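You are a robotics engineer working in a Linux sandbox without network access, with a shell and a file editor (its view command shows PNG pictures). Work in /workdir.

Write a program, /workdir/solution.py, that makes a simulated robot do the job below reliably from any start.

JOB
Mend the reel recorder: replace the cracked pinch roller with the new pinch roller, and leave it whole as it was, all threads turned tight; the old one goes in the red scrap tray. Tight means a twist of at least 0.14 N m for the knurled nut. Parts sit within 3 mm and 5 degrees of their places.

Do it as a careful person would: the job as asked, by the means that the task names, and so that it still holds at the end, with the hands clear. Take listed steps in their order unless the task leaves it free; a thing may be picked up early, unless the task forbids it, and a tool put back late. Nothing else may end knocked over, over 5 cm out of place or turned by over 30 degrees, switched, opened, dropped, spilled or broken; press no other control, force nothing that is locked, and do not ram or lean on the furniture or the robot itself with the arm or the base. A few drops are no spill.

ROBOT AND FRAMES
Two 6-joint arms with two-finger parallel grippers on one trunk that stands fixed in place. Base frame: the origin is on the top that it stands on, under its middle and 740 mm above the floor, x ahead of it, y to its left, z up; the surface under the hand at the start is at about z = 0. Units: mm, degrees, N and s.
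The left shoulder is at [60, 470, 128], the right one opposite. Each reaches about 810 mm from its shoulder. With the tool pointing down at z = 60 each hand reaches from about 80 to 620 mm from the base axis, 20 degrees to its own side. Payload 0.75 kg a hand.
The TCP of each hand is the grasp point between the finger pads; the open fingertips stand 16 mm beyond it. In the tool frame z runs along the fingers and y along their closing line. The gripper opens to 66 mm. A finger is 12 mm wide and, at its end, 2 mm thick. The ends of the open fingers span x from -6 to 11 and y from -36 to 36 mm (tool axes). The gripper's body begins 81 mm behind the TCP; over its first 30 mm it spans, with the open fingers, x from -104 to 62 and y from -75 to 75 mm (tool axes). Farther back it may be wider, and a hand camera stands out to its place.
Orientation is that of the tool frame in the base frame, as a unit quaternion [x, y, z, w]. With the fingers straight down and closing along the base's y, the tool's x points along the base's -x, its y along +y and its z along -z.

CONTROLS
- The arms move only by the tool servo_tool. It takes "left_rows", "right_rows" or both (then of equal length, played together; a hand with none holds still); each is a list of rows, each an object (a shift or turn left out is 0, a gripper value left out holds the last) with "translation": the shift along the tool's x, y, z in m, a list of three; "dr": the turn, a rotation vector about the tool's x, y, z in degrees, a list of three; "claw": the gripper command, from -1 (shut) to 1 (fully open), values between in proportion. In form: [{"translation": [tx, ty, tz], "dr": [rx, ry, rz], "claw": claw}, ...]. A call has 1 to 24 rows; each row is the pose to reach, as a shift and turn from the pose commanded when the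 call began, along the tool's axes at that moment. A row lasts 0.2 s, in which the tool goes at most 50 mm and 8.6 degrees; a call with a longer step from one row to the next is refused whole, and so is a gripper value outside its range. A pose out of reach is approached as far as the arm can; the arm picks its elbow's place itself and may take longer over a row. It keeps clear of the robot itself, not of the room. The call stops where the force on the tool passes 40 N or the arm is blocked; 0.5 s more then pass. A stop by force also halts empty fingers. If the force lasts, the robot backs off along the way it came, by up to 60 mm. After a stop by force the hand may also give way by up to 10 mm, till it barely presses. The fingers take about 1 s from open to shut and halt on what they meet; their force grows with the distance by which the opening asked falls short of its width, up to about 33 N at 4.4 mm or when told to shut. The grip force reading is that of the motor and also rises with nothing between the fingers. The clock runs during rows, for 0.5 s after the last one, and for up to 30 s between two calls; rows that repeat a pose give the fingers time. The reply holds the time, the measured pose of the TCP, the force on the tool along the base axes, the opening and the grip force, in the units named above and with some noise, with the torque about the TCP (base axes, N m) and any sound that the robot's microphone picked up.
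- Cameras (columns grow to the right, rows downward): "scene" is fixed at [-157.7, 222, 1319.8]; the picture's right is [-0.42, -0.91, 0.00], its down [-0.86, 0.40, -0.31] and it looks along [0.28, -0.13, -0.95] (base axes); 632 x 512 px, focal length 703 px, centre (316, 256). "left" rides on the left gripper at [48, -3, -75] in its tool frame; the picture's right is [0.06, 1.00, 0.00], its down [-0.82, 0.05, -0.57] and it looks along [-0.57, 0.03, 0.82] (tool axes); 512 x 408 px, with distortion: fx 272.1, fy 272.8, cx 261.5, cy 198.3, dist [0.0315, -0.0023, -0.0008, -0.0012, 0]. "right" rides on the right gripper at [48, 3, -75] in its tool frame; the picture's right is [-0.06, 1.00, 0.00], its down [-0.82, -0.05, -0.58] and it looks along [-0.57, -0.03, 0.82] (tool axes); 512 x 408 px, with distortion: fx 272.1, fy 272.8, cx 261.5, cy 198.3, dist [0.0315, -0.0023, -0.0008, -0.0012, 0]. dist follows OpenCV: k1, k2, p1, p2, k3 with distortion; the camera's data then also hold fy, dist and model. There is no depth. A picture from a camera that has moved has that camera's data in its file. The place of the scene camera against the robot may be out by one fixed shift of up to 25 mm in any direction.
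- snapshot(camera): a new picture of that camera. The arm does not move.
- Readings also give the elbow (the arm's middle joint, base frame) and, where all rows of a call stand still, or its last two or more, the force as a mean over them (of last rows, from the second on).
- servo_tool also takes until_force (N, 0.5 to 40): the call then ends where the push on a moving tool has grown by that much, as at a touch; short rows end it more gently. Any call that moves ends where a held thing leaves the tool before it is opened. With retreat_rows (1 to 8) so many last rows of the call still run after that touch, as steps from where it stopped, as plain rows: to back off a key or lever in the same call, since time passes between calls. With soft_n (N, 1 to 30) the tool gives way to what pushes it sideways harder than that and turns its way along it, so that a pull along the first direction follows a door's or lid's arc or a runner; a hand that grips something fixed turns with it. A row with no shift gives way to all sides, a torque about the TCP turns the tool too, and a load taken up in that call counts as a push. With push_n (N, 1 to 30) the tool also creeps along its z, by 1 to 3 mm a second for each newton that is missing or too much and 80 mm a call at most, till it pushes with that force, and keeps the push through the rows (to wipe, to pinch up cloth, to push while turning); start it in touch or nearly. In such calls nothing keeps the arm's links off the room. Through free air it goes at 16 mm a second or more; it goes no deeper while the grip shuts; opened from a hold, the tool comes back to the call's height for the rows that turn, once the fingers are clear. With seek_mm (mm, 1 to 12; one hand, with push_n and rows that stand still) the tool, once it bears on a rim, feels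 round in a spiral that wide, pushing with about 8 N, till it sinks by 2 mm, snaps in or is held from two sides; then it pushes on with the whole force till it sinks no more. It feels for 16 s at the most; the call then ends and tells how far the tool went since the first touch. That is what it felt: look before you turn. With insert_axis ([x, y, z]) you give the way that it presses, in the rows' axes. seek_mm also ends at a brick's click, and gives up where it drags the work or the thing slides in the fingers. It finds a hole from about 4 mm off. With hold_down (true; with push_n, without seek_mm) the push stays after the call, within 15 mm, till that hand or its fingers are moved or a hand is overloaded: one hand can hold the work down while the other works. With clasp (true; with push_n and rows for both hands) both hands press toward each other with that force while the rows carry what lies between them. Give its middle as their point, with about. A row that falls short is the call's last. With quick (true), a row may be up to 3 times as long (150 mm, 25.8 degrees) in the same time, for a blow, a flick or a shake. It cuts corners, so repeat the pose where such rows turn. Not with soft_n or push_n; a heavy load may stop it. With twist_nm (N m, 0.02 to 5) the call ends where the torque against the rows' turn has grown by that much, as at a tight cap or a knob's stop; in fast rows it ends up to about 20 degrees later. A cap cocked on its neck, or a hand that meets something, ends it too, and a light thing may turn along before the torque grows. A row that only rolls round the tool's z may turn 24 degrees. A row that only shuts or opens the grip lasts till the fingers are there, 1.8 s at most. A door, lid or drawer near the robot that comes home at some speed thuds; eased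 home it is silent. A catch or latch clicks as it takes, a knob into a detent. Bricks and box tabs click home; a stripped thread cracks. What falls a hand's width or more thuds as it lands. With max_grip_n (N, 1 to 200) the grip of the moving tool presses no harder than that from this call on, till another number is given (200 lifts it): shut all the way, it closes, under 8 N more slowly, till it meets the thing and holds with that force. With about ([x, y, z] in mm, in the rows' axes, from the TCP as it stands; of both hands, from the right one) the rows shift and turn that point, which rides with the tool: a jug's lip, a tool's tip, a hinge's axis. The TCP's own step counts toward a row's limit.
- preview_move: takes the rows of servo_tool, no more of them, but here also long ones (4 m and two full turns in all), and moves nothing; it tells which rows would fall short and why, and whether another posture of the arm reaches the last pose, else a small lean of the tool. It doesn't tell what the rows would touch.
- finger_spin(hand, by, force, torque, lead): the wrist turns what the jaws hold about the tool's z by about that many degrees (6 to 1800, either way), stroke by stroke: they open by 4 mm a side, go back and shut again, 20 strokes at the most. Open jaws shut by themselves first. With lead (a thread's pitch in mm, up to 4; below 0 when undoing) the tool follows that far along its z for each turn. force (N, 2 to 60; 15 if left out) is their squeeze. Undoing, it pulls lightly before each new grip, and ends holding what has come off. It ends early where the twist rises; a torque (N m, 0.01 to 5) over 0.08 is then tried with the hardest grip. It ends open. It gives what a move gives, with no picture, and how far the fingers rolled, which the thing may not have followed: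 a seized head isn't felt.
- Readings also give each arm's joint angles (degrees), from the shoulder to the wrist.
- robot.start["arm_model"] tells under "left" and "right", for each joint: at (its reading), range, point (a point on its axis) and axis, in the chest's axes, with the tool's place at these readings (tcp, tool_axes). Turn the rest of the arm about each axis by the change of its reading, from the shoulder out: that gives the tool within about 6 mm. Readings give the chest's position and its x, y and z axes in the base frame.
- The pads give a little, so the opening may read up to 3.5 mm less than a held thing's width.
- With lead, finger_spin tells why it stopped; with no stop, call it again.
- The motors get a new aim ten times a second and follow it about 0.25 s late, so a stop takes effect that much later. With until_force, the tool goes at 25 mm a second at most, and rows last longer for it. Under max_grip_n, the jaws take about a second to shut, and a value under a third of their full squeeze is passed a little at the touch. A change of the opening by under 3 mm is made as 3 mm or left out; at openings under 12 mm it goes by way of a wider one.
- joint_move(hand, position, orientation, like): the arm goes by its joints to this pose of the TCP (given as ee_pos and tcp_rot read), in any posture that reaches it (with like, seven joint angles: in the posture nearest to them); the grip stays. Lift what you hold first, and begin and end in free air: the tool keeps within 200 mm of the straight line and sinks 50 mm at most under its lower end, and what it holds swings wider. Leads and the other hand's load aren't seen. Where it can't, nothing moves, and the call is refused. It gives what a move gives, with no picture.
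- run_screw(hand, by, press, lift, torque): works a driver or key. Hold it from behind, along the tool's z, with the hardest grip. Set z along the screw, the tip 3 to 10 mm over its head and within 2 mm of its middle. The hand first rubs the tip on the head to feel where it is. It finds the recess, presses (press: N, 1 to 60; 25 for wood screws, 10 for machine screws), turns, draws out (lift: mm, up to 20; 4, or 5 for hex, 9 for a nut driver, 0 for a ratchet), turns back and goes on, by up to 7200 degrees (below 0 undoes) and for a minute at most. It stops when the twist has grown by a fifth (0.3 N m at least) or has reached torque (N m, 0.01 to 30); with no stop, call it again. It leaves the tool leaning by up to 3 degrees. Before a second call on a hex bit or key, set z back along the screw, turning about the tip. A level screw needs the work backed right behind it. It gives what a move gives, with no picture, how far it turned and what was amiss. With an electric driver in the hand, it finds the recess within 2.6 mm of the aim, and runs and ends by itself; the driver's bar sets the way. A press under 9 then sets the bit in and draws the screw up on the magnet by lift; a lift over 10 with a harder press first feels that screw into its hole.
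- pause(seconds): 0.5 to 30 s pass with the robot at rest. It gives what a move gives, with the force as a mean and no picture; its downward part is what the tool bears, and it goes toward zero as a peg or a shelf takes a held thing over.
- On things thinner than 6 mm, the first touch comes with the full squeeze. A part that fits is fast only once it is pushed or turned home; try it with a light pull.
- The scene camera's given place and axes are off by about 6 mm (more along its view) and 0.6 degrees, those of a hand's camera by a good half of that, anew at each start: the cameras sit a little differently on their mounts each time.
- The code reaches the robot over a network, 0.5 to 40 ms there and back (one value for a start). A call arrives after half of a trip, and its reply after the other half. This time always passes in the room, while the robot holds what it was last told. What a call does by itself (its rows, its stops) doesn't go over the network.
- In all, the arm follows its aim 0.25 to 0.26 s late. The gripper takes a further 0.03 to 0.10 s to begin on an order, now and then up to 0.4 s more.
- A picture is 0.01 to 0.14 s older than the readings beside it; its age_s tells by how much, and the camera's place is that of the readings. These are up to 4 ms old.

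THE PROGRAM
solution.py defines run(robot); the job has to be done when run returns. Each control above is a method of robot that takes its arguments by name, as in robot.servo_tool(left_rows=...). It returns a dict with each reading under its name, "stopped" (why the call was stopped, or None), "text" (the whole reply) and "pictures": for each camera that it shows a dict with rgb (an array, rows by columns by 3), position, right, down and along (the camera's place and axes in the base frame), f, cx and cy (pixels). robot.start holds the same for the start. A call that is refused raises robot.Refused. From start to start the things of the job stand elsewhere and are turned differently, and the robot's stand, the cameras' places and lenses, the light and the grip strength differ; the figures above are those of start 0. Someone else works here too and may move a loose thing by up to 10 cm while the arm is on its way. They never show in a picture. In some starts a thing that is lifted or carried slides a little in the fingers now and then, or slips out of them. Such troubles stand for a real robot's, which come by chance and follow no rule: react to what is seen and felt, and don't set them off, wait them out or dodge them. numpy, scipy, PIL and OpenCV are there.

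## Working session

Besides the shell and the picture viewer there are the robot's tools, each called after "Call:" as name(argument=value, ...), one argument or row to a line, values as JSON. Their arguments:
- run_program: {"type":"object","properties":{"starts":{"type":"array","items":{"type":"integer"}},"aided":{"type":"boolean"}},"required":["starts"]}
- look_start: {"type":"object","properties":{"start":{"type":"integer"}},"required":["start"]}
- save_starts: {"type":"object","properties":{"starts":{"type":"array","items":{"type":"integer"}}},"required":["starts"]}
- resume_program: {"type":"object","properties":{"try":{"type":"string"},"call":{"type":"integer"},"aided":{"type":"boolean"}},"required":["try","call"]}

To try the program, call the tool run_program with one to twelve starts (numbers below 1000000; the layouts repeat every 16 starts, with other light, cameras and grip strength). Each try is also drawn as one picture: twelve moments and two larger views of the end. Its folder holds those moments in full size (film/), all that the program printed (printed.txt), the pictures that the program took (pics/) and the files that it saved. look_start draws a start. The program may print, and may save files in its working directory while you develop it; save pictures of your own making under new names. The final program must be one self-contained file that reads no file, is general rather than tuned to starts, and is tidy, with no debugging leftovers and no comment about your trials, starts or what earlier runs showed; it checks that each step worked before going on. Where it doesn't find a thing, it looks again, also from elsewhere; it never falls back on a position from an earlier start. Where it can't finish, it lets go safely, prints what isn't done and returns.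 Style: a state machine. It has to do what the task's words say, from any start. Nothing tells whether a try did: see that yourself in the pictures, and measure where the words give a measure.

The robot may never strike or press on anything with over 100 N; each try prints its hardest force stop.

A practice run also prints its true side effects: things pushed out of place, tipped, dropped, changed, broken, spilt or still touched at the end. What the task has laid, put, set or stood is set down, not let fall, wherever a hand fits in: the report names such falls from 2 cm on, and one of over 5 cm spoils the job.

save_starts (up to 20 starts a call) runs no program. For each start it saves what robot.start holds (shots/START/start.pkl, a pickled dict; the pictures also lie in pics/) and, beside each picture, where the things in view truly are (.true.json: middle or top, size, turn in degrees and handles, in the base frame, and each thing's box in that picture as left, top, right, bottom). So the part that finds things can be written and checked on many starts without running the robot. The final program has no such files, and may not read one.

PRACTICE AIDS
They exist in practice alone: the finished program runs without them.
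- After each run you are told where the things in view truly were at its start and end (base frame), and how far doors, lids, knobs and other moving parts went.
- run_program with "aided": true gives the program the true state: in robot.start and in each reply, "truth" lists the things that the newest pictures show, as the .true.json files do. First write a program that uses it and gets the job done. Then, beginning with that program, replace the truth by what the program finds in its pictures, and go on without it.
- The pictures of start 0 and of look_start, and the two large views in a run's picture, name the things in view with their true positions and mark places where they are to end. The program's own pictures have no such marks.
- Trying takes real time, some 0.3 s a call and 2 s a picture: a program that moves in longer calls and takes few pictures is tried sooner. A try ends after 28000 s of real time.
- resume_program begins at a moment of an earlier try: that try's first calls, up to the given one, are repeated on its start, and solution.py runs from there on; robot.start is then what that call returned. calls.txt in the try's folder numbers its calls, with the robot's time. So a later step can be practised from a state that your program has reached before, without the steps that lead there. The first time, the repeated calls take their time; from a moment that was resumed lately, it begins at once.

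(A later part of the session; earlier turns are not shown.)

```bash
cd /workdir; cat dev/src/00_head.py dev/src/10_geometry.py dev/src/20_shapes.py dev/src/40_arm.py
```

```text
"""Mends the reel recorder: replaces its cracked pinch roller and puts everything back as it was.

A state machine takes off the head cover, the knurled nut and the dust washer, puts the cracked roller in the
scrap tray, and builds the recorder up again round the new roller. The arms' readings are too rough for this,
so each hand camera keeps measuring the hand against an edge model of the recorder. Units: mm, degrees, N.
"""

from collections import Counter
from enum import Enum
from itertools import combinations, product

import cv2
import numpy as np
from scipy.ndimage import gaussian_filter, map_coordinates
from scipy.spatial.transform import Rotation


class Trouble(Exception):
    """A step cannot be completed."""


# ---------------------------------------------------------------- geometry

def turn(vector):
    """Rotation matrix of a rotation vector given in degrees."""
    return cv2.Rodrigues(np.radians(np.asarray(vector, float)))[0]


def turn_of(matrix):
    """Rotation vector, in degrees, of a rotation matrix."""
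    return Rotation.from_matrix(matrix).as_rotvec(degrees=True)


def frame(place=(0, 0, 0), axes=np.eye(3)):
    pose = np.eye(4)
    pose[:3, :3], pose[:3, 3] = axes, place
    return pose


def carry(pose, points):
    """Points of the frame `pose`, or of each of a stack of such, expressed in the parent frame."""
    shift = pose[:3, 3] if pose.ndim == 2 else pose[:, None, :3, 3]
    return np.asarray(points, float) @ np.swapaxes(pose[..., :3, :3], -1, -2) + shift


def inverse(pose):
    return frame(-pose[:3, :3].T @ pose[:3, 3], pose[:3, :3].T)


def nudged(pose, step):
    """The pose shifted by step[:3] and turned about its own origin by step[3:], in the parent's axes."""
    return frame(pose[:3, 3] + step[:3], turn(step[3:]) @ pose[:3, :3])


def step_between(start, end):
    return np.r_[end[:3, 3] - start[:3, 3], turn_of(end[:3, :3] @ start[:3, :3].T)]


def hand_down(place, heading):
    """Tool pose with the fingers straight down and the hand camera facing `heading`."""
    return frame(place, turn([0, 0, heading]) @ np.diag([-1.0, 1.0, -1.0]))


def tips_at(place, heading, lean=0.0):
    """Tool pose with the fingertips at a place; a positive lean lifts the side of the hand camera."""
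    return hand_down(place, heading) @ frame(axes=turn([0, lean, 0])) @ frame((0, 0, -FINGERTIP))


def raised(pose, rise):
    return nudged(pose, np.array([0, 0, rise, 0, 0, 0]))


def upright(place, yaw=0.0):
    return frame(place, turn([0, 0, yaw]))


def yaw_of(pose):
    return np.degrees(np.arctan2(pose[1, 0], pose[0, 0]))


def lean_of(pose):
    return np.degrees(np.arccos(min(abs(pose[2, 2]), 1.0)))


def wrapped(angle, period=360):
    return (angle + period / 2) % period - period / 2


def apart(a, b):
    """Distance between two places, seen from above."""
    return np.hypot(a[0] - b[0], a[1] - b[1])


def jacobian(function, x, step=1e-3):
    here = function(x)
    return np.stack([(function(x + step * unit) - here) / step for unit in np.eye(len(x))], -1)


def unit(vectors):
    return vectors / np.maximum(np.linalg.norm(vectors, axis=-1, keepdims=True), 1e-9)


# An outline is an array (n, 3, 3): for each sample its point, the edge's direction there,
# and a direction that leads to the edge's brighter side.

def segment(start, end, brighter, count):
    start, end = np.asarray(start, float), np.asarray(end, float)
    points = start + np.linspace(0.05, 0.95, count)[:, None] * (end - start)
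    return np.stack(np.broadcast_arrays(points, unit(end - start), np.asarray(brighter, float)), 1)


def rectangle(x0, x1, y0, y1, z, outward, spacing):
    nx, ny = max(3, int((x1 - x0) / spacing)), max(3, int((y1 - y0) / spacing))
    return np.concatenate([segment((x0, y0, z), (x1, y0, z), (0, -outward, 0), nx),
                           segment((x0, y1, z), (x1, y1, z), (0, outward, 0), nx),
                           segment((x0, y0, z), (x0, y1, z), (-outward, 0, 0), ny),
                           segment((x1, y0, z), (x1, y1, z), (outward, 0, 0), ny)])


def circle(centre, radius, outward, count):
    angle = np.arange(count) * 2 * np.pi / count
    radial = np.stack([np.cos(angle), np.sin(angle), 0 * angle], 1)
    return np.stack([np.asarray(centre) + radius * radial, np.cross([0, 0, 1], radial), outward * radial], 1)


def carry_outline(pose, outline):
    moved = outline @ pose[:3, :3].T
    moved[:, 0] += pose[:3, 3]
    return moved


def cylinder(x, y, radius, foot, top):
    """Points whose hull is an upright cylinder."""
    return np.concatenate([circle((x, y, z), radius, 1, 20)[:, 0] for z in (foot, top)])


def box(x0, x1, y0, y1, z0, z1):
    return np.array([(x, y, z) for x in (x0, x1) for y in (y0, y1) for z in (z0, z1)], float)


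# ---------------------------------------------------------------- shapes of the things
# All work is planned in the recorder's frame: origin on the table under its middle,
# x along its front edge to the right, y from its front edge to its back, z up.

BOARD_TOP = 12.0
DECK_TOP = 66.0
CASE = (128.0, 98.0)  # half the length and half the depth of the recorder
POST = np.array([23.95, -45.9])
POST_TOP = 104.0
ROLLER_SEAT, WASHER_SEAT, NUT_SEAT = 74.0, 87.0, 95.6
THREAD_START = 101.7
PITCH = 1.0
COVER_SEAT = np.array([0.0, -42.95, DECK_TOP])
TRAY_FLOOR, TRAY_RIM = 16.0, 32.0
PLATE_TOP = 70.3
LEAFLET_FOOT = 160.0  # the leaflet stands no nearer than this, and leans away
FINGERTIP = 16.0
FULL_OPENING = 66.0

REELS = ((-63.9, 36.95, 100.0), (63.9, 36.95, 20.0))
REEL_TOP = 78.4
LEVELS = (BOARD_TOP, 0.0, DECK_TOP, TRAY_FLOOR, PLATE_TOP, REEL_TOP)  # the heights on which a part may lie
DECK_EDGES = np.concatenate([rectangle(-122, 122, -92.05, 92.05, DECK_TOP, -1, 4),
                             rectangle(-112.3, -70.5, -76.4, -43.1, DECK_TOP, -1, 3.5)])
PLATE_EDGES = np.concatenate([rectangle(-55.2, 55.2, -62.05, -23.85, z, 1, 2.5) for z in (PLATE_TOP, DECK_TOP)])
REEL_EDGES = np.concatenate(
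    [circle((x, y, REEL_TOP), 52.0, -1, 60) for x, y, _ in REELS]
    + [circle((x + 30.95 * np.cos(angle), y + 30.95 * np.sin(angle), REEL_TOP), 14.75, 1, 24)
       for x, y, first in REELS for angle in np.radians(first + np.array([0, 120, 240]))])
REEL_BODIES = [cylinder(x, y, 54, DECK_TOP, REEL_TOP) for x, y, _ in REELS]
PLATE_BODIES = [box(-49, -14, -44, -28, 70, 83), cylinder(24, -30, 3.5, 70, 90)]
COVER_STRIPE = rectangle(-50.05, 50.05, -4.1, 4.1, 47.5, -1, 3)
COVER_BODY = box(-59.5, 59.5, -23.5, 23.5, 0, 48)

# Blocks are rounded rectangles seen from above: (x, y, half length, half width, rounding, top).
BOARD_BLOCK = (0, 18, 300, 125, 0, BOARD_TOP)
RECORDER_BLOCKS = ([(0, 0, *CASE, 0, DECK_TOP), (0, -43, 55.2, 19.1, 0, PLATE_TOP), (-31.5, -36, 17.5, 8, 0, 83),
                    (24, -30, 0, 0, 3, 90), (*POST, 0, 0, 3, POST_TOP)]
                   + [(x, y, 0, 0, radius, top) for x, y, _ in REELS for radius, top in ((52, REEL_TOP), (9, 87))])
TRAY_BLOCKS = [(0, 0, 50, 40, 0, TRAY_FLOOR), (48, 0, 2, 40, 0, TRAY_RIM), (-48, 0, 2, 40, 0, TRAY_RIM),
               (0, 38, 50, 2, 0, TRAY_RIM), (0, -38, 50, 2, 0, TRAY_RIM)]

# Silhouette lines of a finger in tool axes, with y counted outward from its pad.
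FINGER_BACK = np.array([(8.08, 2.13, 16.0), (14.07, 15.19, -14.0)])
FINGER_END = np.array([(5.5, 0.03, 17.6), (-1.0, 0.03, 15.9)])
FINGER_FRONT = np.array([(-2.8, 0.23, 14.0), (-12.95, 3.06, -14.0)])


def finger_edges(opening):
    edges = []
    for side in (-1, 1):
        for line, brighter, count in ((FINGER_BACK, (0, 0, 1), 18), (FINGER_END, (0, -side, 0), 6),
                                      (FINGER_FRONT, (0, -side, 0), 18)):
            start, end = (line + [0, opening / 2, 0]) * [1, side, 1]
            edges.append(segment(start, end, brighter, count))
    return np.concatenate(edges)


def finger_bodies(opening):
    """Convex pieces, in tool axes, that hide what lies behind the fingers."""
    blade = np.array([(8.1, 0, 16.3), (8.1, 2.1, 16.3), (-2.1, 0, 16.3), (19, 26, -39), (19, 5, -39),
                      (-27, 7, -53), (-27, 50, -53)])
    carriage = box(-27, 24, 14, 90, -60, -38.5)
    return [(piece + [0, opening / 2, 0]) * [1, side, 1] for side in (-1, 1) for piece in (blade, carriage)]


def hand_points(opening):
    """Points, in tool axes, that cover the underside of the hand."""
    finger = [(x, opening / 2 + y, FINGERTIP - rise) for rise in range(0, 55, 6)
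              for x in np.linspace(-2 - 0.36 * rise, 8 + 0.22 * rise, 3) for y in (0, 2 + 0.44 * rise)]
    finger += [(x, opening / 2 + y, -39) for x in (-27, -10, 7, 24) for y in (14, 28, 42)]
    body = [(x, y, -81) for x in np.linspace(-104, 62, 12) for y in np.linspace(0, 75, 6)]
    camera = [(x, y, -60) for x in (40, 58, 76) for y in (0, 12, 24)]
    half = np.array(finger + body + camera)
    return np.concatenate([half, half * [1, -1, 1]])


# ---------------------------------------------------------------- the arms

JOINTS = [0, 1, 3, 4, 5, 6]


class Chain:
    """Kinematics of one arm in the base frame; angles in degrees."""

    def __init__(self, model, chest):
        self.at, self.ranges = np.array(model["at"])[JOINTS], np.array(model["range"])[JOINTS]
        self.axes = unit(np.array(model["axis"])[JOINTS] @ chest[:3, :3].T)
        self.points = carry(chest, np.array(model["point"])[JOINTS])
        self.tool = chest @ frame(model["tcp"], Rotation.from_matrix(np.array(model["tool_axes"]).T).as_matrix())

    def forward(self, angles):
        """The tool's pose, and its shift and turn for one degree of each joint."""
        pose, axes, points = np.eye(4), [], []
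        for axis, point, angle in zip(self.axes, self.points, angles - self.at):
            axes.append(pose[:3, :3] @ axis)
            points.append(carry(pose, point))
            swing = turn(axis * angle)
            pose = pose @ frame(point - swing @ point, swing)
        pose = pose @ self.tool
        return pose, np.vstack([np.radians(np.cross(axes, pose[:3, 3] - points)).T, np.transpose(axes)])

    def spare(self, angles):
        """How many degrees the joints stay short of the ends of their ranges."""
        return np.min((np.asarray(angles)[..., None] - self.ranges) * (1, -1))

    def solve(self, pose, angles):
        for _ in range(40):
            here, slopes = self.forward(angles)
            step = np.linalg.lstsq(slopes, step_between(here, pose), rcond=None)[0]
            size = np.abs(step).max()
            angles = angles + step * min(1, 15 / max(size, 1e-9))
            if size < 1e-3:
                return angles
        raise Trouble("a pose is out of reach")


class Friction:
    """Each joint rests off its command by its sag and by a dead band; both are refined as the arm moves."""

    def __init__(self):
        self.state = np.zeros((6, 2))
        self.spread = np.array([np.diag([doubt, doubt]) ** 2 for doubt in (0.04, 0.15, 0.1, 0.06, 0.06, 0.05)])

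    def lead(self, lever, directions):
        """Degrees by which commands must lead the joints, with the hand `lever` mm out from the shoulder."""
        sag = np.array([0, 0.35 - 0.0036 * lever, -0.5, 0.05, 0.06, 0]) + self.state[:, 0]
        band = np.array([0.17, 0.3 + 0.0019 * lever, 0.48, 0.2, 0.21, 0.19]) + self.state[:, 1]
        return sag + directions * band

    def learn(self, directions, misses):
        for j in np.flatnonzero(directions):
            row = np.array([1.0, directions[j]])
            self.spread[j] += np.diag([0.02, 0.01]) ** 2
            gain = self.spread[j] @ row / (row @ self.spread[j] @ row + 0.25 ** 2)
            self.state[j] += gain * np.clip(misses[j], -0.6, 0.6)
            self.spread[j] -= np.outer(gain, row @ self.spread[j])


class Arm:
    """One arm. Its camera keeps a Kalman filter of how its readings map to the recorder's frame."""

    OFFSETS, MOUNT, STAND, LOCAL = slice(0, 6), slice(6, 12), slice(12, 16), slice(16, 22)
    STAND_SPREAD = np.array([20.0, 20.0, 3.0, 2.0])
    LOCAL_SPREAD = np.array([0.5, 0.5, 0.5, 0.12, 0.12, 0.12])
    HAND_LENGTH, FULL_STRETCH = 199.7, 596.0
    STIFFNESS = np.array([0.9, 5.7, 4.9, 0.22, 0.8, 0.22])  # N m a degree
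    # Sets of joints for fine corrections; those that stick and jump the least come first.
    TRIMS = ([0], [3], [4], [5], [3, 4], [0, 4], [0, 2, 4], [0, 1, 4], [0, 3, 4, 5], [0, 2, 3, 4, 5], range(6))

    def __init__(self, robot, side, recorder):
        self.robot, self.side, self.recorder = robot, side, recorder
        self.sign = 1 if side == "right" else -1
        self.headings = 90 + 30 * self.sign + np.arange(-90, 91, 15)
        self.heard = ""
        start = robot.start
        self.chain = Chain(start["arm_model"][side], frame(start["chest position"], np.array(start["chest axes"]).T))
        self.friction = Friction()
        self.read(start)
        self.command = self.reading
        self.mount = inverse(self.reading) @ View(start["pictures"][side]).reported
        self.errors = np.zeros(22)
        self.doubt = np.diag(np.r_[1.2, 0.6, 0.6, 2.5, 2.5, 2.5, [4.0] * 3, [0.3] * 3,
                                   self.STAND_SPREAD, self.LOCAL_SPREAD] ** 2)
        self.stand = upright((0, 0, 0), -90)
        self.last_look = self.reading
        self.knows_fingers = self.knows_recorder = self.parked = False
        self.part = None

    # --- readings

    def read(self, reply):
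        side = self.side
        self.reading = frame(reply[side + "_ee_pos"], Rotation.from_quat(reply[side + "_tcp_rot"]).as_matrix())
        self.angles = self.chain.solve(self.reading, np.array(reply[side + "_joint angles"])[JOINTS])
        self.opening = reply[side + "_opening"]
        self.twist = -self.reading[:3, 2] @ reply[side + "_wrist_torque"]
        self.heard += " ".join(line for line in reply["text"].splitlines() if line.startswith("heard"))
        self.reply = reply

    def recorder_pose(self, errors=None):
        x, y, z, yaw = (self.errors if errors is None else errors)[self.STAND]
        return nudged(self.stand, np.array([x, y, z, 0, 0, yaw]))

    def tool(self, errors=None):
        """The tool's true pose in the recorder's frame."""
        errors = self.errors if errors is None else errors
        in_base = self.chain.forward(self.angles + errors[self.OFFSETS])[0]
        return nudged(inverse(self.recorder_pose(errors)) @ in_base, errors[self.LOCAL])

    def camera(self, errors=None):
        errors = self.errors if errors is None else errors
        return self.tool(errors) @ nudged(self.mount, errors[self.MOUNT])

    def heading(self, pose):
        """The heading of a tool pose, counted so that the wrist stays within its range."""
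        middle = self.headings.mean()
        return middle + wrapped(yaw_of(pose) + 180 - middle)

    def along(self, pose):
        """Of the two headings along the x of a pose, the one that is easier on the wrist."""
        middle = self.headings.mean()
        return middle + wrapped(yaw_of(pose) - middle, 180)

    def angles_for(self, pose, near):
        offsets = self.errors[self.OFFSETS]
        return self.chain.solve(self.recorder_pose() @ nudged(pose, -self.errors[self.LOCAL]), near + offsets) - offsets

    def from_shoulder(self, pose):
        """The way from the shoulder to the wrist for a tool pose."""
        shoulder = carry(inverse(self.recorder_pose()), self.chain.points[1])
        return pose[:3, 3] - self.HAND_LENGTH * pose[:3, 2] - shoulder

    def stretch(self, pose):
        """The share of its reach that the arm needs for a pose."""
        return np.linalg.norm(self.from_shoulder(pose)) / self.FULL_STRETCH

    def shortfall(self, place, headroom=4):
        """The share of its reach that the arm lacks to bring its fingertips to a place and somewhat over it."""
        return max(self.stretch(tips_at(np.add(place, (0, 0, headroom)), 0)) - 1, 0)

    def can_take(self, pose):
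        """Whether the joints reach a leaning pose with room to spare, the wrist well bent and clear of the shoulder."""
        roll = np.eye(6)[5] * (self.heading(self.tool()) - self.heading(pose))
        try:
            angles = self.angles_for(pose, self.angles + roll)
        except Trouble:
            return False
        return (self.stretch(pose) < 1 and np.hypot(*self.from_shoulder(pose)[:2]) > 150
                and self.chain.spare(angles) > 6 and angles[4] > 25)

    def within_reach(self, pose):
        """The pose, drawn level toward the shoulder as far as is needed."""
        way = self.from_shoulder(pose)
        excess = np.hypot(*way[:2]) - np.sqrt(self.FULL_STRETCH ** 2 - way[2] ** 2)
        return nudged(pose, np.r_[-max(excess, 0) * unit(way[:2]), 0, 0, 0, 0])

    def underside(self, opening=None):
        """Points, in tool axes, under the hand and what it holds."""
        points = hand_points(self.opening if opening is None else opening)
        return np.vstack([points, carry(self.part.held, self.part.foot)]) if self.part else points

    # --- seeing

    def expect_recorder(self, stand):
        """Starts afresh from a rough pose of the recorder in the base frame."""
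        self.stand, self.errors[self.STAND], self.knows_recorder = stand, 0, False
        self.doubt[self.STAND, :], self.doubt[:, self.STAND] = 0, 0
        self.doubt[self.STAND, self.STAND] = np.diag(self.STAND_SPREAD ** 2)

    def allow_for_sliding(self, distance):
        """The recorder stands loose on its board, so any touch may have shifted it."""
        self.doubt[self.STAND, self.STAND] += np.diag([distance, distance, 0, 0.4 * distance]) ** 2

    def absorb(self, slopes, fit, step):
        """Kalman update from a fit whose prior was the filter's own prediction."""
        prior = slopes @ self.doubt @ slopes.T
        gain = self.doubt @ slopes.T @ np.linalg.inv(prior)
        self.errors = self.errors + gain @ step
        self.doubt = self.doubt - gain @ (prior - fit.covariance) @ gain.T

    def find_fingers(self, view):
        """Fixes the camera's mount against the open fingers, which it sees as dark shapes."""
        edges = finger_edges(FULL_OPENING)
        level = np.log(view.grey + 10)

        def trace(x):
            return view.trace(edges, nudged(self.mount, x))

        def contrast(x):
            pixels, normals = trace(x)
            outside, inside = (map_coordinates(level, (pixels + k * normals).T[::-1], order=1) for k in (4, -4))
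            return np.mean(np.minimum(outside - inside, 1.0) - 0.5 * inside)

        shifts = np.arange(-12, 12.1, 1.5)
        start = max((np.array([x, y, z, 0, 0, 0]) for x in shifts for y in shifts for z in shifts[::2]), key=contrast)
        prior = self.errors[self.MOUNT]
        fit = Fit(view, trace, lambda x, pixels: view.shows(pixels), prior, self.doubt[self.MOUNT, self.MOUNT],
                  (6, 4, 3, 2), start=start)
        if fit.share > 0.6:
            self.absorb(np.eye(22)[self.MOUNT], fit, fit.x - prior)
            self.knows_fingers = True

    def look(self):
        """A picture from this hand, posed in the recorder's frame; view.located tells whether that was seen."""
        view = View(self.robot.snapshot(camera=self.side)["pictures"][self.side])
        if not self.knows_fingers and self.opening > FULL_OPENING - 1:
            self.find_fingers(view)
        mount = nudged(self.mount, self.errors[self.MOUNT])
        view.fingers = view.blind = view.shadow(finger_bodies(self.opening), 3, mount)
        if self.part:
            view.blind = view.fingers | view.shadow([carry(self.part.held, self.part.body)], 5, mount)

        moved = step_between(self.last_look, self.reading)
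        kept = 0.97 * np.exp(-np.linalg.norm(moved[:3]) / 120 - np.linalg.norm(moved[3:]) / 60)
        self.last_look = self.reading
        self.errors[self.LOCAL] *= kept
        self.doubt[self.LOCAL, :] *= kept
        self.doubt[:, self.LOCAL] *= kept
        self.doubt[self.LOCAL, self.LOCAL] += (1 - kept ** 2) * np.diag(self.LOCAL_SPREAD ** 2)

        view.pose = self.camera()
        slopes = jacobian(lambda errors: step_between(view.pose, self.camera(errors)), self.errors)
        spread = slopes @ self.doubt @ slopes.T
        if np.sqrt(spread[0, 0] + spread[1, 1]) > 6:
            places = self.recorder.search(view, (0, 0), (70, 70), range(-12, 13, 2))
            fits = [self.recorder.fit_camera(view, spread, (12, 9, 6, 4, 3, 2, 2),
                                             step_between(view.pose, inverse(place) @ view.pose)) for place in places]
        else:
            fits = [self.recorder.fit_camera(view, spread, (4, 3, 2))]
            if fits[0].share < 0.6:
                fits.append(self.recorder.fit_camera(view, spread, (14, 10, 7, 4, 3, 2)))
        fit = max(fits, key=lambda fit: fit.count)
        view.located = fit.count >= 30 and fit.share >= 0.5
        if view.located:
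            self.absorb(slopes, fit, fit.x)
            view.pose = nudged(view.pose, fit.x)
            self.errors[self.LOCAL] += step_between(self.tool(), view.pose @ inverse(self.camera()) @ self.tool())
        view.tool = self.tool()
        return view

    # --- moving

    def aim(self, angles, directions=0):
        """The pose to command, as the readings count it, for the joints to stop at these angles."""
        pose = self.chain.forward(angles)[0]
        lever = apart(pose[:3, 3], self.chain.points[1])
        return self.chain.forward(angles + self.friction.lead(lever, directions))[0]

    def resume_command(self):
        """Sets the command outright to one that holds the arm where it is, as is needed after any stop."""
        pose = self.aim(self.angles)
        try:
            self.read(self.robot.joint_move(hand=self.side, position=pose[:3, 3].tolist(),
                                            orientation=Rotation.from_matrix(pose[:3, :3]).as_quat().tolist(),
                                            like=list(self.reply[self.side + "_joint angles"])))
            self.command = pose
        except self.robot.Refused:
            self.command = self.reading

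    def send(self, poses, opening=None, may_stop=False, **options):
        """Plays commanded poses, split into steps that the arm accepts; tells whether they ran to their end."""
        steps, last = [], self.command
        for pose in poses:
            step = step_between(last, pose)
            parts = int(max(np.linalg.norm(step[:3]) / 48, np.hypot(*step[3:5]) / 5, abs(step[5]) / 6.5)) + 1
            steps += [nudged(last, step * (k + 1) / parts) for k in range(parts)]
            last = pose
        return self.play(steps, opening, may_stop, **options)

    def play(self, steps, opening=None, may_stop=False, **options):
        """Plays commanded poses, a row each; tells whether they ran to their end."""
        for first in range(0, len(steps), 24):
            chunk = steps[first:first + 24]
            rows = [{"translation": (step[:3, 3] / 1000).tolist(), "dr": turn_of(step[:3, :3]).tolist()}
                    for step in inverse(self.command) @ np.array(chunk)]
            if opening is not None:
                rows[0]["claw"] = float(np.clip(2 * opening / FULL_OPENING - 1, -1, 1))
            self.read(self.robot.servo_tool(**{self.side + "_rows": rows}, **options))
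            self.command, reason = chunk[-1], self.reply["stopped"]
            if reason:
                self.resume_command()
                if not may_stop:
                    raise Trouble(f"the {self.side} arm was stopped ({reason})")
                return False
        return True

    def follow(self, path, free=True):
        """Runs through joint angles, each command leading its joint by the dead band."""
        turned_at = previous = self.angles
        directions, poses = np.zeros(6), []
        for angles in path:
            moving = np.abs(angles - previous) > 0.02
            turning = moving & (np.sign(angles - previous) != directions)
            turned_at = np.where(turning, previous, turned_at)
            directions = np.where(moving, np.sign(angles - previous), directions)
            previous = np.where(moving, angles, previous)
            poses.append(self.aim(angles, directions))
        self.send(poses + poses[-1:])
        if free:
            self.friction.learn(directions * (np.abs(path[-1] - turned_at) > 0.8), path[-1] - self.angles)

    def run_through(self, poses, free=True):
        """Passes poses of the recorder's frame, five a second; free=False where the hand may touch something."""
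        path = [self.angles]
        for pose in poses:
            path.append(self.angles_for(self.within_reach(pose), path[-1]))
        if self.chain.spare(path) < -4:
            raise Trouble(f"a joint of the {self.side} arm would run against its end")
        self.follow(path[1:], free)

    def move(self, goal, speed=120.0, free=True):
        """A straight, eased move; speed in mm/s."""
        start = self.tool()
        step = step_between(start, goal)
        count = int(max(np.linalg.norm(step[:3]) / (0.2 * speed), np.linalg.norm(step[3:]) / 4.4)) + 1
        shares = np.linspace(0, 1, count + 1)[1:]
        self.run_through([nudged(start, step * (share + 0.15 * np.sin(np.pi * share))) for share in shares], free)

    def settle(self, goal, across=0.5, along=1.0, lean=0.7, tries=12):
        """Works the fingertips to within `across` and `along` (mm) and `lean` (degrees) of a pose."""
        tip = frame((0, 0, FINGERTIP))
        for attempt in range(tries + 1):
            tolerance = np.array([across, across, along, lean, lean, 1.5 * lean]) * (1 + 0.06 * attempt)
            miss = step_between(self.tool() @ tip, goal @ tip) / tolerance
            if max(np.hypot(*miss[:2]), abs(miss[2]), np.hypot(*miss[3:5]), abs(miss[5])) < 1:
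                return True
            if attempt == tries:
                return False
            pose, slopes = self.chain.forward(self.angles + self.errors[self.OFFSETS])
            slopes[:3] += np.cross(np.radians(slopes[3:].T), pose[:3, 2] * FINGERTIP).T
            slopes = np.kron(np.eye(2), self.recorder_pose()[:3, :3].T) @ slopes / tolerance[:, None]
            for joints in self.TRIMS:
                step = np.zeros(6)
                step[joints] = np.linalg.lstsq(slopes[:, joints], miss, rcond=None)[0]
                left = miss - slopes @ step
                if max(2 * np.hypot(*left[:2]), *np.abs(left[2:])) < 0.7:
                    break
            self.follow([self.angles + step * share for share in (0.6, 1.0)], free=False)

    def press(self, force, hold=2, may_stop=False):
        """Commands the soft joints so far beyond where they are that the hand pushes straight down with that force."""
        give = -force * np.degrees(self.chain.forward(self.angles)[1][2]) / 1000 / self.STIFFNESS
        goal = self.aim(self.angles + give, np.clip(give / 0.2, -1, 1))
        halfway = nudged(self.command, step_between(self.command, goal) / 2)
        return self.send([halfway] + [goal] * hold, may_stop=may_stop)

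    def relax(self):
        self.press(0, hold=1)

    def roll(self, degrees, depth=0.0, hold=1, **options):
        """Rolls the wrist alone, clockwise from above, while the command goes `depth` further down."""
        count = int(abs(degrees) / 18.1) + 1
        shares = np.r_[np.linspace(0, 1, count + 1)[1:], np.ones(hold)]
        poses = [self.command @ frame((0, 0, depth * share), turn([0, 0, degrees * share])) for share in shares]
        return self.play(poses, **options)

    def set_opening(self, opening, force=200):
        self.send([self.aim(self.angles)], opening=opening, max_grip_n=force)
```

```bash
cd /workdir; cat dev/src/60_hands.py
```

```text
# ---------------------------------------------------------------- handling the parts

class Hands:
    """What the two arms can do with the parts. One arm works at a time while the other is parked."""

    def __init__(self, robot, bench):
        self.robot, self.bench = robot, bench
        self.arms = [Arm(robot, side, bench.recorder) for side in ("right", "left")]
        self.vain_searches = 0

    # --- getting about

    def travel(self, goal):
        """Carries the hand to a pose, clear of everything on the bench but no higher than that takes."""
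        arm = self.arm
        start, goal = arm.tool(), arm.within_reach(goal)
        swing = np.r_[np.zeros(5), arm.heading(goal) - arm.heading(start)]
        step = step_between(nudged(start, swing), goal)
        shares = np.linspace(0, 1, int(max(np.linalg.norm(step[:3]) / 24, abs(swing[5]) / 5.5)) + 2)
        poses = [nudged(nudged(start, swing * share), step * share) for share in shares]
        underside, clearance = arm.underside(), 15 if arm.part else 25
        levels = np.array([pose[2, 3] for pose in poses])
        needed = levels + clearance - [self.bench.gap(pose, underside, 20) for pose in poses]
        run_up = np.maximum(np.abs(shares[:, None] - shares) * np.hypot(*step[:2]) - 24, 0)
        lifts = np.maximum(np.max(needed - run_up, axis=1) - levels, 0)
        if lifts[0] > 3:
            arm.move(raised(start, lifts[0]), 80)
        arm.run_through([raised(pose, lift) for pose, lift in zip(poses[1:], lifts[1:])])
        if lifts[-1] > 1:
            arm.move(goal, 60)

    def over_board(self):
        return tips_at((150 * self.arm.sign, -10, 170), self.arm.headings.mean())

    def park(self):
        arm = self.arm
        if arm.tool()[2, 3] < 180:
            self.travel(self.over_board())
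        self.travel(inverse(arm.recorder_pose()) @ hand_down((270, -370 * arm.sign, 270), 30 * arm.sign))
        arm.parked = True

    def use(self, arm):
        if arm is not self.arm and not self.arm.parked:
            self.park()
        self.arm, was_parked, arm.parked = arm, arm.parked, False
        if not arm.knows_recorder:
            self.calibrate()
        elif was_parked:
            self.travel(self.over_board())
            self.look()

    def use_best_arm(self, start, goal):
        self.use(min(self.arms, key=lambda arm: (arm.shortfall(start, 25), arm.shortfall(goal), arm is not self.arm)))

    # --- looking

    def look(self, at_recorder=False):
        self.bench.update_recorder()
        view = self.arm.look()
        if at_recorder and not view.located:
            self.arm.knows_recorder = False
            raise Trouble("the recorder is not where it was")
        return view

    def far_views(self):
        """Pictures that may show the whole recorder, each with the doubt in its camera's axes."""
        def picture(camera):
            return View(self.robot.snapshot(camera=camera)["pictures"][camera])

        yield picture("scene"), 0.5
        for arm in self.arms:
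            if not arm.parked:
                self.arm = arm
                self.park()
        yield picture("scene"), 0.5
        for arm in self.arms:
            self.arm, arm.parked = arm, False
            self.travel(inverse(arm.recorder_pose()) @ hand_down((270, -60 * arm.sign, 300), 0))
            yield picture(arm.side), 4.0
            self.park()

    def locate_recorder(self):
        """Finds the recorder from afar."""
        for view, lean in self.far_views():
            stand = self.bench.recorder.find_from_afar(view, lean)
            if stand is not None:
                break
        else:
            raise Trouble("the recorder is not to be found")
        for arm in self.arms:
            arm.expect_recorder(stand)

    def follow_recorder(self):
        """Finds the recorder again after it has been moved; all that lies round it is taken to have stayed."""
        arm, before = self.arm, self.arm.recorder_pose()
        try:
            self.locate_recorder()
            self.use(arm)
        finally:
            shift = inverse(arm.recorder_pose()) @ before
            self.bench.shift_surroundings(upright((*shift[:2, 3], 0), yaw_of(shift)))

    def calibrate(self):
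        """Looks at the recorder in several postures, which tells the errors of this arm's joints apart."""
        arm, located = self.arm, []
        for x, y, z, swing in ((60, -10, 234, 90), (50, -50, 194, 45), (20, -60, 174, 0), (40, -43, 164, 90)):
            self.travel(tips_at((x * arm.sign, y, z), 90 + swing * arm.sign))
            located.append(self.look().located)
        arm.knows_recorder = sum(located) >= 3
        if not arm.knows_recorder:
            raise Trouble(f"the {arm.side} camera does not find the recorder")

    def search(self, thing):
        """Looks for a thing from one place after another, the nearest to where it was last first."""
        for posture in thing.postures:
            posture.forget()
        last = thing.pose[:2, 3].copy()
        pole = inverse(self.arm.recorder_pose())[:2, 3]
        spots = [last] + [(x, y) for x in range(-330, 331, 110) for y in range(-140, 101, 80)]
        spots = [(x, min(y, 100)) for x, y in spots if apart((x, y - 30), pole) > 130]
        aside, swing = ((0, 0), (40, 35), (-40, -35))[self.vain_searches % 3]
        for spot in sorted(spots, key=lambda spot: apart(spot, last))[:20]:
            viewpoint = tips_at((spot[0] + aside, spot[1] - 30, thing.search_level), 90 + swing)
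            self.use(min(self.arms, key=lambda arm: arm.stretch(viewpoint) - 0.3 * (arm is self.arm)))
            self.travel(viewpoint)
            if not self.arm.part and self.arm.opening < FULL_OPENING - 3:
                self.arm.set_opening(FULL_OPENING)
            view = self.look()
            if any(shape.find(view, self.bench, spot, 130) for shape in [thing, *thing.postures]):
                return
        self.vain_searches += 1
        raise Trouble(f"the {thing.name} is not to be found")

    def finds(self, thing, within):
        """Looks at a thing afresh and tells whether it is still within so many mm of where it was."""
        before = thing.pose[:2, 3].copy()
        view = self.look(at_recorder=apart(before, POST) < 30)
        return thing.find(view, self.bench, before, 120) and apart(thing.pose[:2, 3], before) < within

    # --- taking

    def reach_for(self, part):
        """Brings the open fingers round a part, looking at each stage; False if it is not where it was."""
        arm = self.arm
        heading, lean, opening = self.bench.way_in(arm, part)
        over = float(self.bench.heights(part.place, 8)) - part.place[2] - part.grip_level
        arm.set_opening(opening)
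        self.travel(raised(part.grasp(heading, lean), over + 40))
        if not self.finds(part, 20) or (not part.mounted and self.bench.crowded(self.look(), part)):
            return False
        for rise, speed, across in ((over + 8, 60, 1.5), (0, 35, 0.6)):
            goal = raised(part.grasp(heading, lean), rise)
            arm.move(goal, speed, free=rise > 0)
            arm.settle(goal, across, 1.5 * across, 1.2 * across)
            if not self.finds(part, 4):
                return False
        return arm.settle(part.grasp(heading, lean), 1.0, 1.2, 1.0, tries=6)

    def grip(self, part, squeeze):
        arm = self.arm
        arm.set_opening(0, squeeze)
        part.take_into(arm)
        if not part.fills(arm.opening):
            raise Trouble(f"the fingers did not get hold of the {part.name}")

    def pull(self, forces):
        """Pulls the held part up with one force after another; tells whether it came."""
        arm, start = self.arm, self.arm.tool()[2, 3]
        for force in forces:
            arm.press(-force, hold=3)
            if arm.tool()[2, 3] > start + 3.5:
                arm.part.mounted = False
                return True
        return False

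    def regrip_nut(self, heading, squeeze):
        """Lets go of the nut on its post, rolls the wrist to a heading and takes the nut again."""
        arm, nut = self.arm, self.bench.nut
        if arm.part:
            self.let_go()
        arm.roll(arm.heading(arm.tool()) - heading)
        if self.finds(nut, np.inf) and not nut.mounted:
            raise Trouble("the nut has fallen off its post")
        arm.settle(nut.grasp(heading), 0.8, 1.3, 1.2)
        self.grip(nut, squeeze)
        arm.relax()

    def unscrew(self):
        """Turns the nut back, half a turn at a stroke, until it comes with a light pull."""
        arm, nut = self.arm, self.bench.nut
        for _ in range(30):
            arm.roll(-np.ptp(arm.headings), -PITCH / 2)
            if nut.place[2] > THREAD_START - 2 and self.pull([4, 4]):
                return True
            self.regrip_nut(arm.headings[0], nut.squeeze)
        return False

    def pick_up(self, part):
        """Grips a part, frees it if it is mounted, and lifts it; sets it down again if the hold is awkward."""
        arm = self.arm
        self.grip(part, part.squeeze)
        if part.mounted:
            arm.relax()
            came = self.unscrew() if part is self.bench.nut else self.pull([5, 5, 9, 13, 17, 21, 25, 29])
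            self.after_touching()
            if not came:
                raise Trouble(f"the {part.name} does not come off")
            clear = (*part.pose[:2, 3], part.clear_level)
            arm.move(part.hand_for(clear, arm.heading(arm.tool())), 35, free=False)
            self.check_hold()
        else:
            place = part.place
            arm.move(raised(arm.tool(), 15), 40, free=False)
            self.check_hold()
            if lean_of(arm.tool()) > 5:
                self.set_down(self.bench.free_spot(part, [arm], place))
            elif part.overlap < 0.6 * (part.height - part.grip_level):
                self.stand_on(place, arm.heading(arm.tool()))

    def check_hold(self):
        """Measures how the part sits in the fingers, as it may have slid."""
        part = self.arm.part
        view = self.look()
        if not part.fills(self.arm.opening):
            raise Trouble(f"the {part.name} has slipped out of the fingers")
        fit = part.fit_in_hand(view)
        if fit.good:
            part.held = inverse(view.tool) @ fit.pose

    def take(self, part, goal):
        """Gets a part into a hand whose fingertips can reach `goal`, passing it across the deck if need be."""
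        for _ in range(16):
            fallen = [posture for posture in part.postures if posture.known]
            if self.arm.part in part.postures:
                self.set_down(self.bench.free_spot(self.arm.part, [self.arm], self.arm.part.place))
            elif part.holder:
                self.use(part.holder)
                if self.arm.shortfall(goal) == min(arm.shortfall(goal) for arm in self.arms):
                    return
                both = sorted(self.arms, key=lambda arm: arm is not self.arm)
                self.set_down(self.bench.free_spot(part, both, (85 * self.arm.sign, -55)))
            elif part.known:
                self.use_best_arm(part.place, goal)
                if self.reach_for(part):
                    self.pick_up(part)
            elif fallen:
                self.set_right(part, fallen[0])
            else:
                self.search(part)
        raise Trouble(f"the {part.name} cannot be picked up")

    # --- righting a part that has fallen

    def set_right(self, part, fallen):
        """Turns it by a quarter at the most: from upside down onto a side, or from there onto its foot."""
        self.use_best_arm(fallen.place, fallen.place)
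        part.mounted = False
        try:
            if part is self.bench.cover:
                self.roll_over(fallen)
            elif fallen is part.on_rim:
                self.tip_over(fallen)
            else:
                self.stand_up(fallen)
        finally:
            part.pose = upright(fallen.place, yaw_of(fallen.pose))
            fallen.forget()

    def walk_round(self, fallen):
        """Looks at both long sides of the fallen cover, as either may be its top; tells whether it is still there."""
        middle = fallen.middle
        for heading in self.arm.along(fallen.pose) + np.array([-55, 55]):
            x, y, z = middle + turn((0, 0, heading)) @ (-80, 0, 95)
            self.travel(tips_at((x, np.clip(y, -150, 80), max(z, 140)), heading))
            fallen.find(self.look(), self.bench, middle[:2], 60)
        return fallen.known

    def roll_over(self, fallen):
        """Takes the cover as it lies and stands it on the board, level or so far over that it tips onto a face."""
        arm, back = self.arm, frame((0, 0, -45))
        arm.set_opening(FULL_OPENING)
        if not self.walk_round(fallen):
            return
        way = self.bench.way_to_right(arm, fallen)
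        if way is None:
            self.push_clear(fallen)
            return
        grasp, face, goal = way
        self.travel(grasp @ back)
        self.look()
        if not arm.settle(grasp @ back, 2.0, 3.0, 2.0):
            raise Trouble(f"the fingers do not line up with the {fallen.name}")
        arm.move(grasp, 30, free=False)
        arm.settle(grasp, 1.5, 2.0, 2.0, tries=4)
        fallen.pose = face
        self.grip(fallen, fallen.squeeze)
        arm.move(raised(arm.tool(), 30), 40, free=False)
        self.travel(raised(goal, 25))
        self.look()
        arm.settle(raised(goal, 8), 3.0, 2.0, 1.5)
        arm.move(goal, 15, free=False)
        self.let_go()
        if abs(goal[2, 1]) > 0.5:
            self.slide_off()
        arm.move(arm.tool() @ back, 25, free=False)
        arm.move(raised(arm.tool(), 40), 50)

    def push_clear(self, fallen):
        """Slides the cover along the recorder's wall with the shut fingers, until an end stands out past a corner."""
        arm, middle, half_length = self.arm, fallen.middle, fallen.HALF[0]
        axis = unit(fallen.pose[:3, 0] * (1, 1, 0))
        way = max((axis, -axis), key=lambda way: way[1] + way[0] * np.sign(middle[0]))
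        distance = np.abs(way[:2]) @ CASE + 45 - half_length - middle @ way
        track = middle + np.outer(np.linspace(-28, distance - 12, 12) - half_length, way)
        track[:, 2] = max(self.bench.heights(track, 6, self.bench.cover).max() + 8, BOARD_TOP + 20)
        poses = [tips_at(point, arm.along(fallen.pose)) for point in track]
        if distance < 10 or not all(self.bench.has_room(arm, pose, 0) for pose in poses):
            raise Trouble(f"the fingers cannot get at the {fallen.name}")
        arm.set_opening(0)
        self.travel(raised(poses[0], 70))
        self.look()
        for pose, speed in ((poses[0], 40), (poses[-1], 25), (raised(poses[-3], 70), 50)):
            arm.move(pose, speed, free=False)
        fallen.pose = frame(distance * way) @ fallen.pose
        self.after_touching()

    def slide_off(self):
        """Swings the leaning hand upright about its lower pad, so that what rests on that pad slides off."""
        self.arm.set_opening(FULL_OPENING)
        tool = self.arm.tool()
        pad = tool @ frame((0, -np.sign(tool[2, 1]) * FULL_OPENING / 2, 0))
        swing = lean_of(tool) * unit(np.cross(tool[:3, 2], (0, 0, -1)))
        step = np.r_[0, 0, BOARD_TOP + FINGERTIP + 2 - pad[2, 3], swing]
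        self.arm.run_through([nudged(pad, share * step) @ inverse(pad) @ tool for share in np.linspace(0, 1, 16)[1:]],
                             free=False)

    def shift_to(self, part, place):
        """Moves a loose part to a place unless it is there; tells whether it then is."""
        if apart(part.place, place) > 8 and self.reach_for(part):
            self.pick_up(part)
            if part.holder:
                self.set_down(place)
        return part.known and apart(part.place, place) < 8

    def stand_up(self, disc):
        """Takes it with the hand leaning one way and sets it down leaning the other, at a corner of the deck."""
        arm = self.arm
        corner, heading = np.array([112 * arm.sign, -78, DECK_TOP]), arm.headings.mean()
        if self.shift_to(disc, corner):
            grasp = disc.grasp(heading, 31)
            arm.set_opening(disc.width + 12)
            self.travel(raised(grasp, 25))
            self.look()
            arm.move(grasp, 30, free=False)
            arm.settle(grasp, 1.0, 1.2, 1.5)
            self.grip(disc, disc.squeeze)
            arm.move(raised(arm.tool(), 25), 40, free=False)
            goal = tips_at(corner, heading, -52)
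            goal = raised(goal, DECK_TOP - carry(goal @ disc.held, disc.body)[:, 2].min())
            arm.move(raised(goal, 25), 40)
            arm.settle(raised(goal, 5), 2.0, 1.5, 1.2)
            arm.move(goal, 15, free=False)
            self.let_go()
            arm.move(raised(arm.tool(), 40), 50, free=False)
            arm.move(tips_at(corner + [0, 0, 85], heading))

    def tip_over(self, standing):
        """Pushes it over with the shut fingers, at a place with room all round."""
        arm = self.arm
        if self.shift_to(standing, self.bench.free_spot(standing, [arm], standing.place)) and self.reach_for(standing):
            way, grasp = standing.toward_foot(self.look()), arm.tool()
            arm.move(raised(grasp, 28), 50)
            arm.set_opening(0)
            for shift, rise, speed in ((-18, 28, 50), (-18, 10, 30), (5, 10, 15), (5, 50, 50)):
                arm.move(nudged(raised(grasp, rise), np.r_[shift * way, 0, 0, 0]), speed, free=False)

    # --- putting

    def after_touching(self):
        for arm in self.arms:
            arm.allow_for_sliding(1.0)

    def let_go(self):
        arm, part = self.arm, self.arm.part
        arm.relax()
        part.leave_hand()
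        arm.set_opening(min(max(arm.opening, part.width - 2) + 16, FULL_OPENING))

    def lower(self, place, heading):
        """Lowers the held part straight onto a seat, wiggling it where it catches."""
        arm, part = self.arm, self.arm.part
        drop = part.place[2] - place[2] + 1
        for level in np.linspace(part.place[2], place[2] - 1, int(drop / 6.5) + 2)[1:]:
            centre = np.array([*place[:2], level])
            arm.move(part.hand_for(centre, heading), 20, free=False)
            for _ in range(3):
                if part.place[2] > level + 1.9:
                    arm.run_through([part.hand_for(centre + (x, y, 0), heading + swing) for x, y, swing in part.WIGGLE],
                                    free=False)
            if part.place[2] > level + 3.2:
                return

    def stand_on(self, place, heading):
        """Stands the held part on the flat place just under it, and looks where it has come to rest."""
        arm, part = self.arm, self.arm.part
        just_over = part.hand_for(np.add(place, (0, 0, 5)), heading)
        arm.move(just_over, 40, free=False)
        arm.settle(just_over, 2.0, 1.5, 1.2)
        arm.move(part.hand_for(np.add(place, (0, 0, -1)), heading), 20, free=False)
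        self.let_go()
        arm.move(raised(arm.tool(), part.height + 12), 60, free=False)
        self.finds(part, 10)

    def set_down(self, place):
        heading = self.arm.part.usual_heading(self.arm)
        self.travel(self.arm.part.hand_for(np.add(place, (0, 0, 22)), heading))
        self.check_hold()
        self.stand_on(place, heading)

    def put_aside(self, part, across, back):
        """Lays a part on the board, on the side of the arm that takes it."""
        self.take(part, part.over_seat)
        self.set_down(self.bench.free_spot(part, [self.arm], (across * self.arm.sign, back)))

    def bring_home(self, part, rest, heading, slack=1.8):
        """Lines the held part up over its seat and lowers it until its foot is within `slack` of the level `rest`."""
        arm = self.arm
        self.travel(part.hand_for((*part.seat[:2], part.clear_level), heading))
        for _ in range(4):
            for across in (1.2, 0.4):
                self.check_hold()
                just_over = part.hand_for((*part.seat[:2], part.entry_level + 3), heading)
                arm.move(just_over, 40)
                arm.settle(just_over, across, 1.2, 1.5 * across)
            self.lower((*part.seat[:2], rest), heading)
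            self.after_touching()
            self.check_hold()
            if apart(part.place, part.seat) < 2 and part.place[2] < rest + slack:
                part.mounted = True
                return
            arm.move(part.hand_for((*part.seat[:2], part.clear_level), heading), 35, free=False)
        raise Trouble(f"the {part.name} does not go onto its seat")

    def leave_on_seat(self):
        """Lets go of a part and draws the hand up; it counts as seated only once it has been seen so."""
        part = self.arm.part
        self.let_go()
        self.arm.move(raised(self.arm.tool(), part.clear_level - part.seat[2]), 50, free=False)
        part.known = False
        if not self.finds(part, np.inf):
            self.search(part)
```

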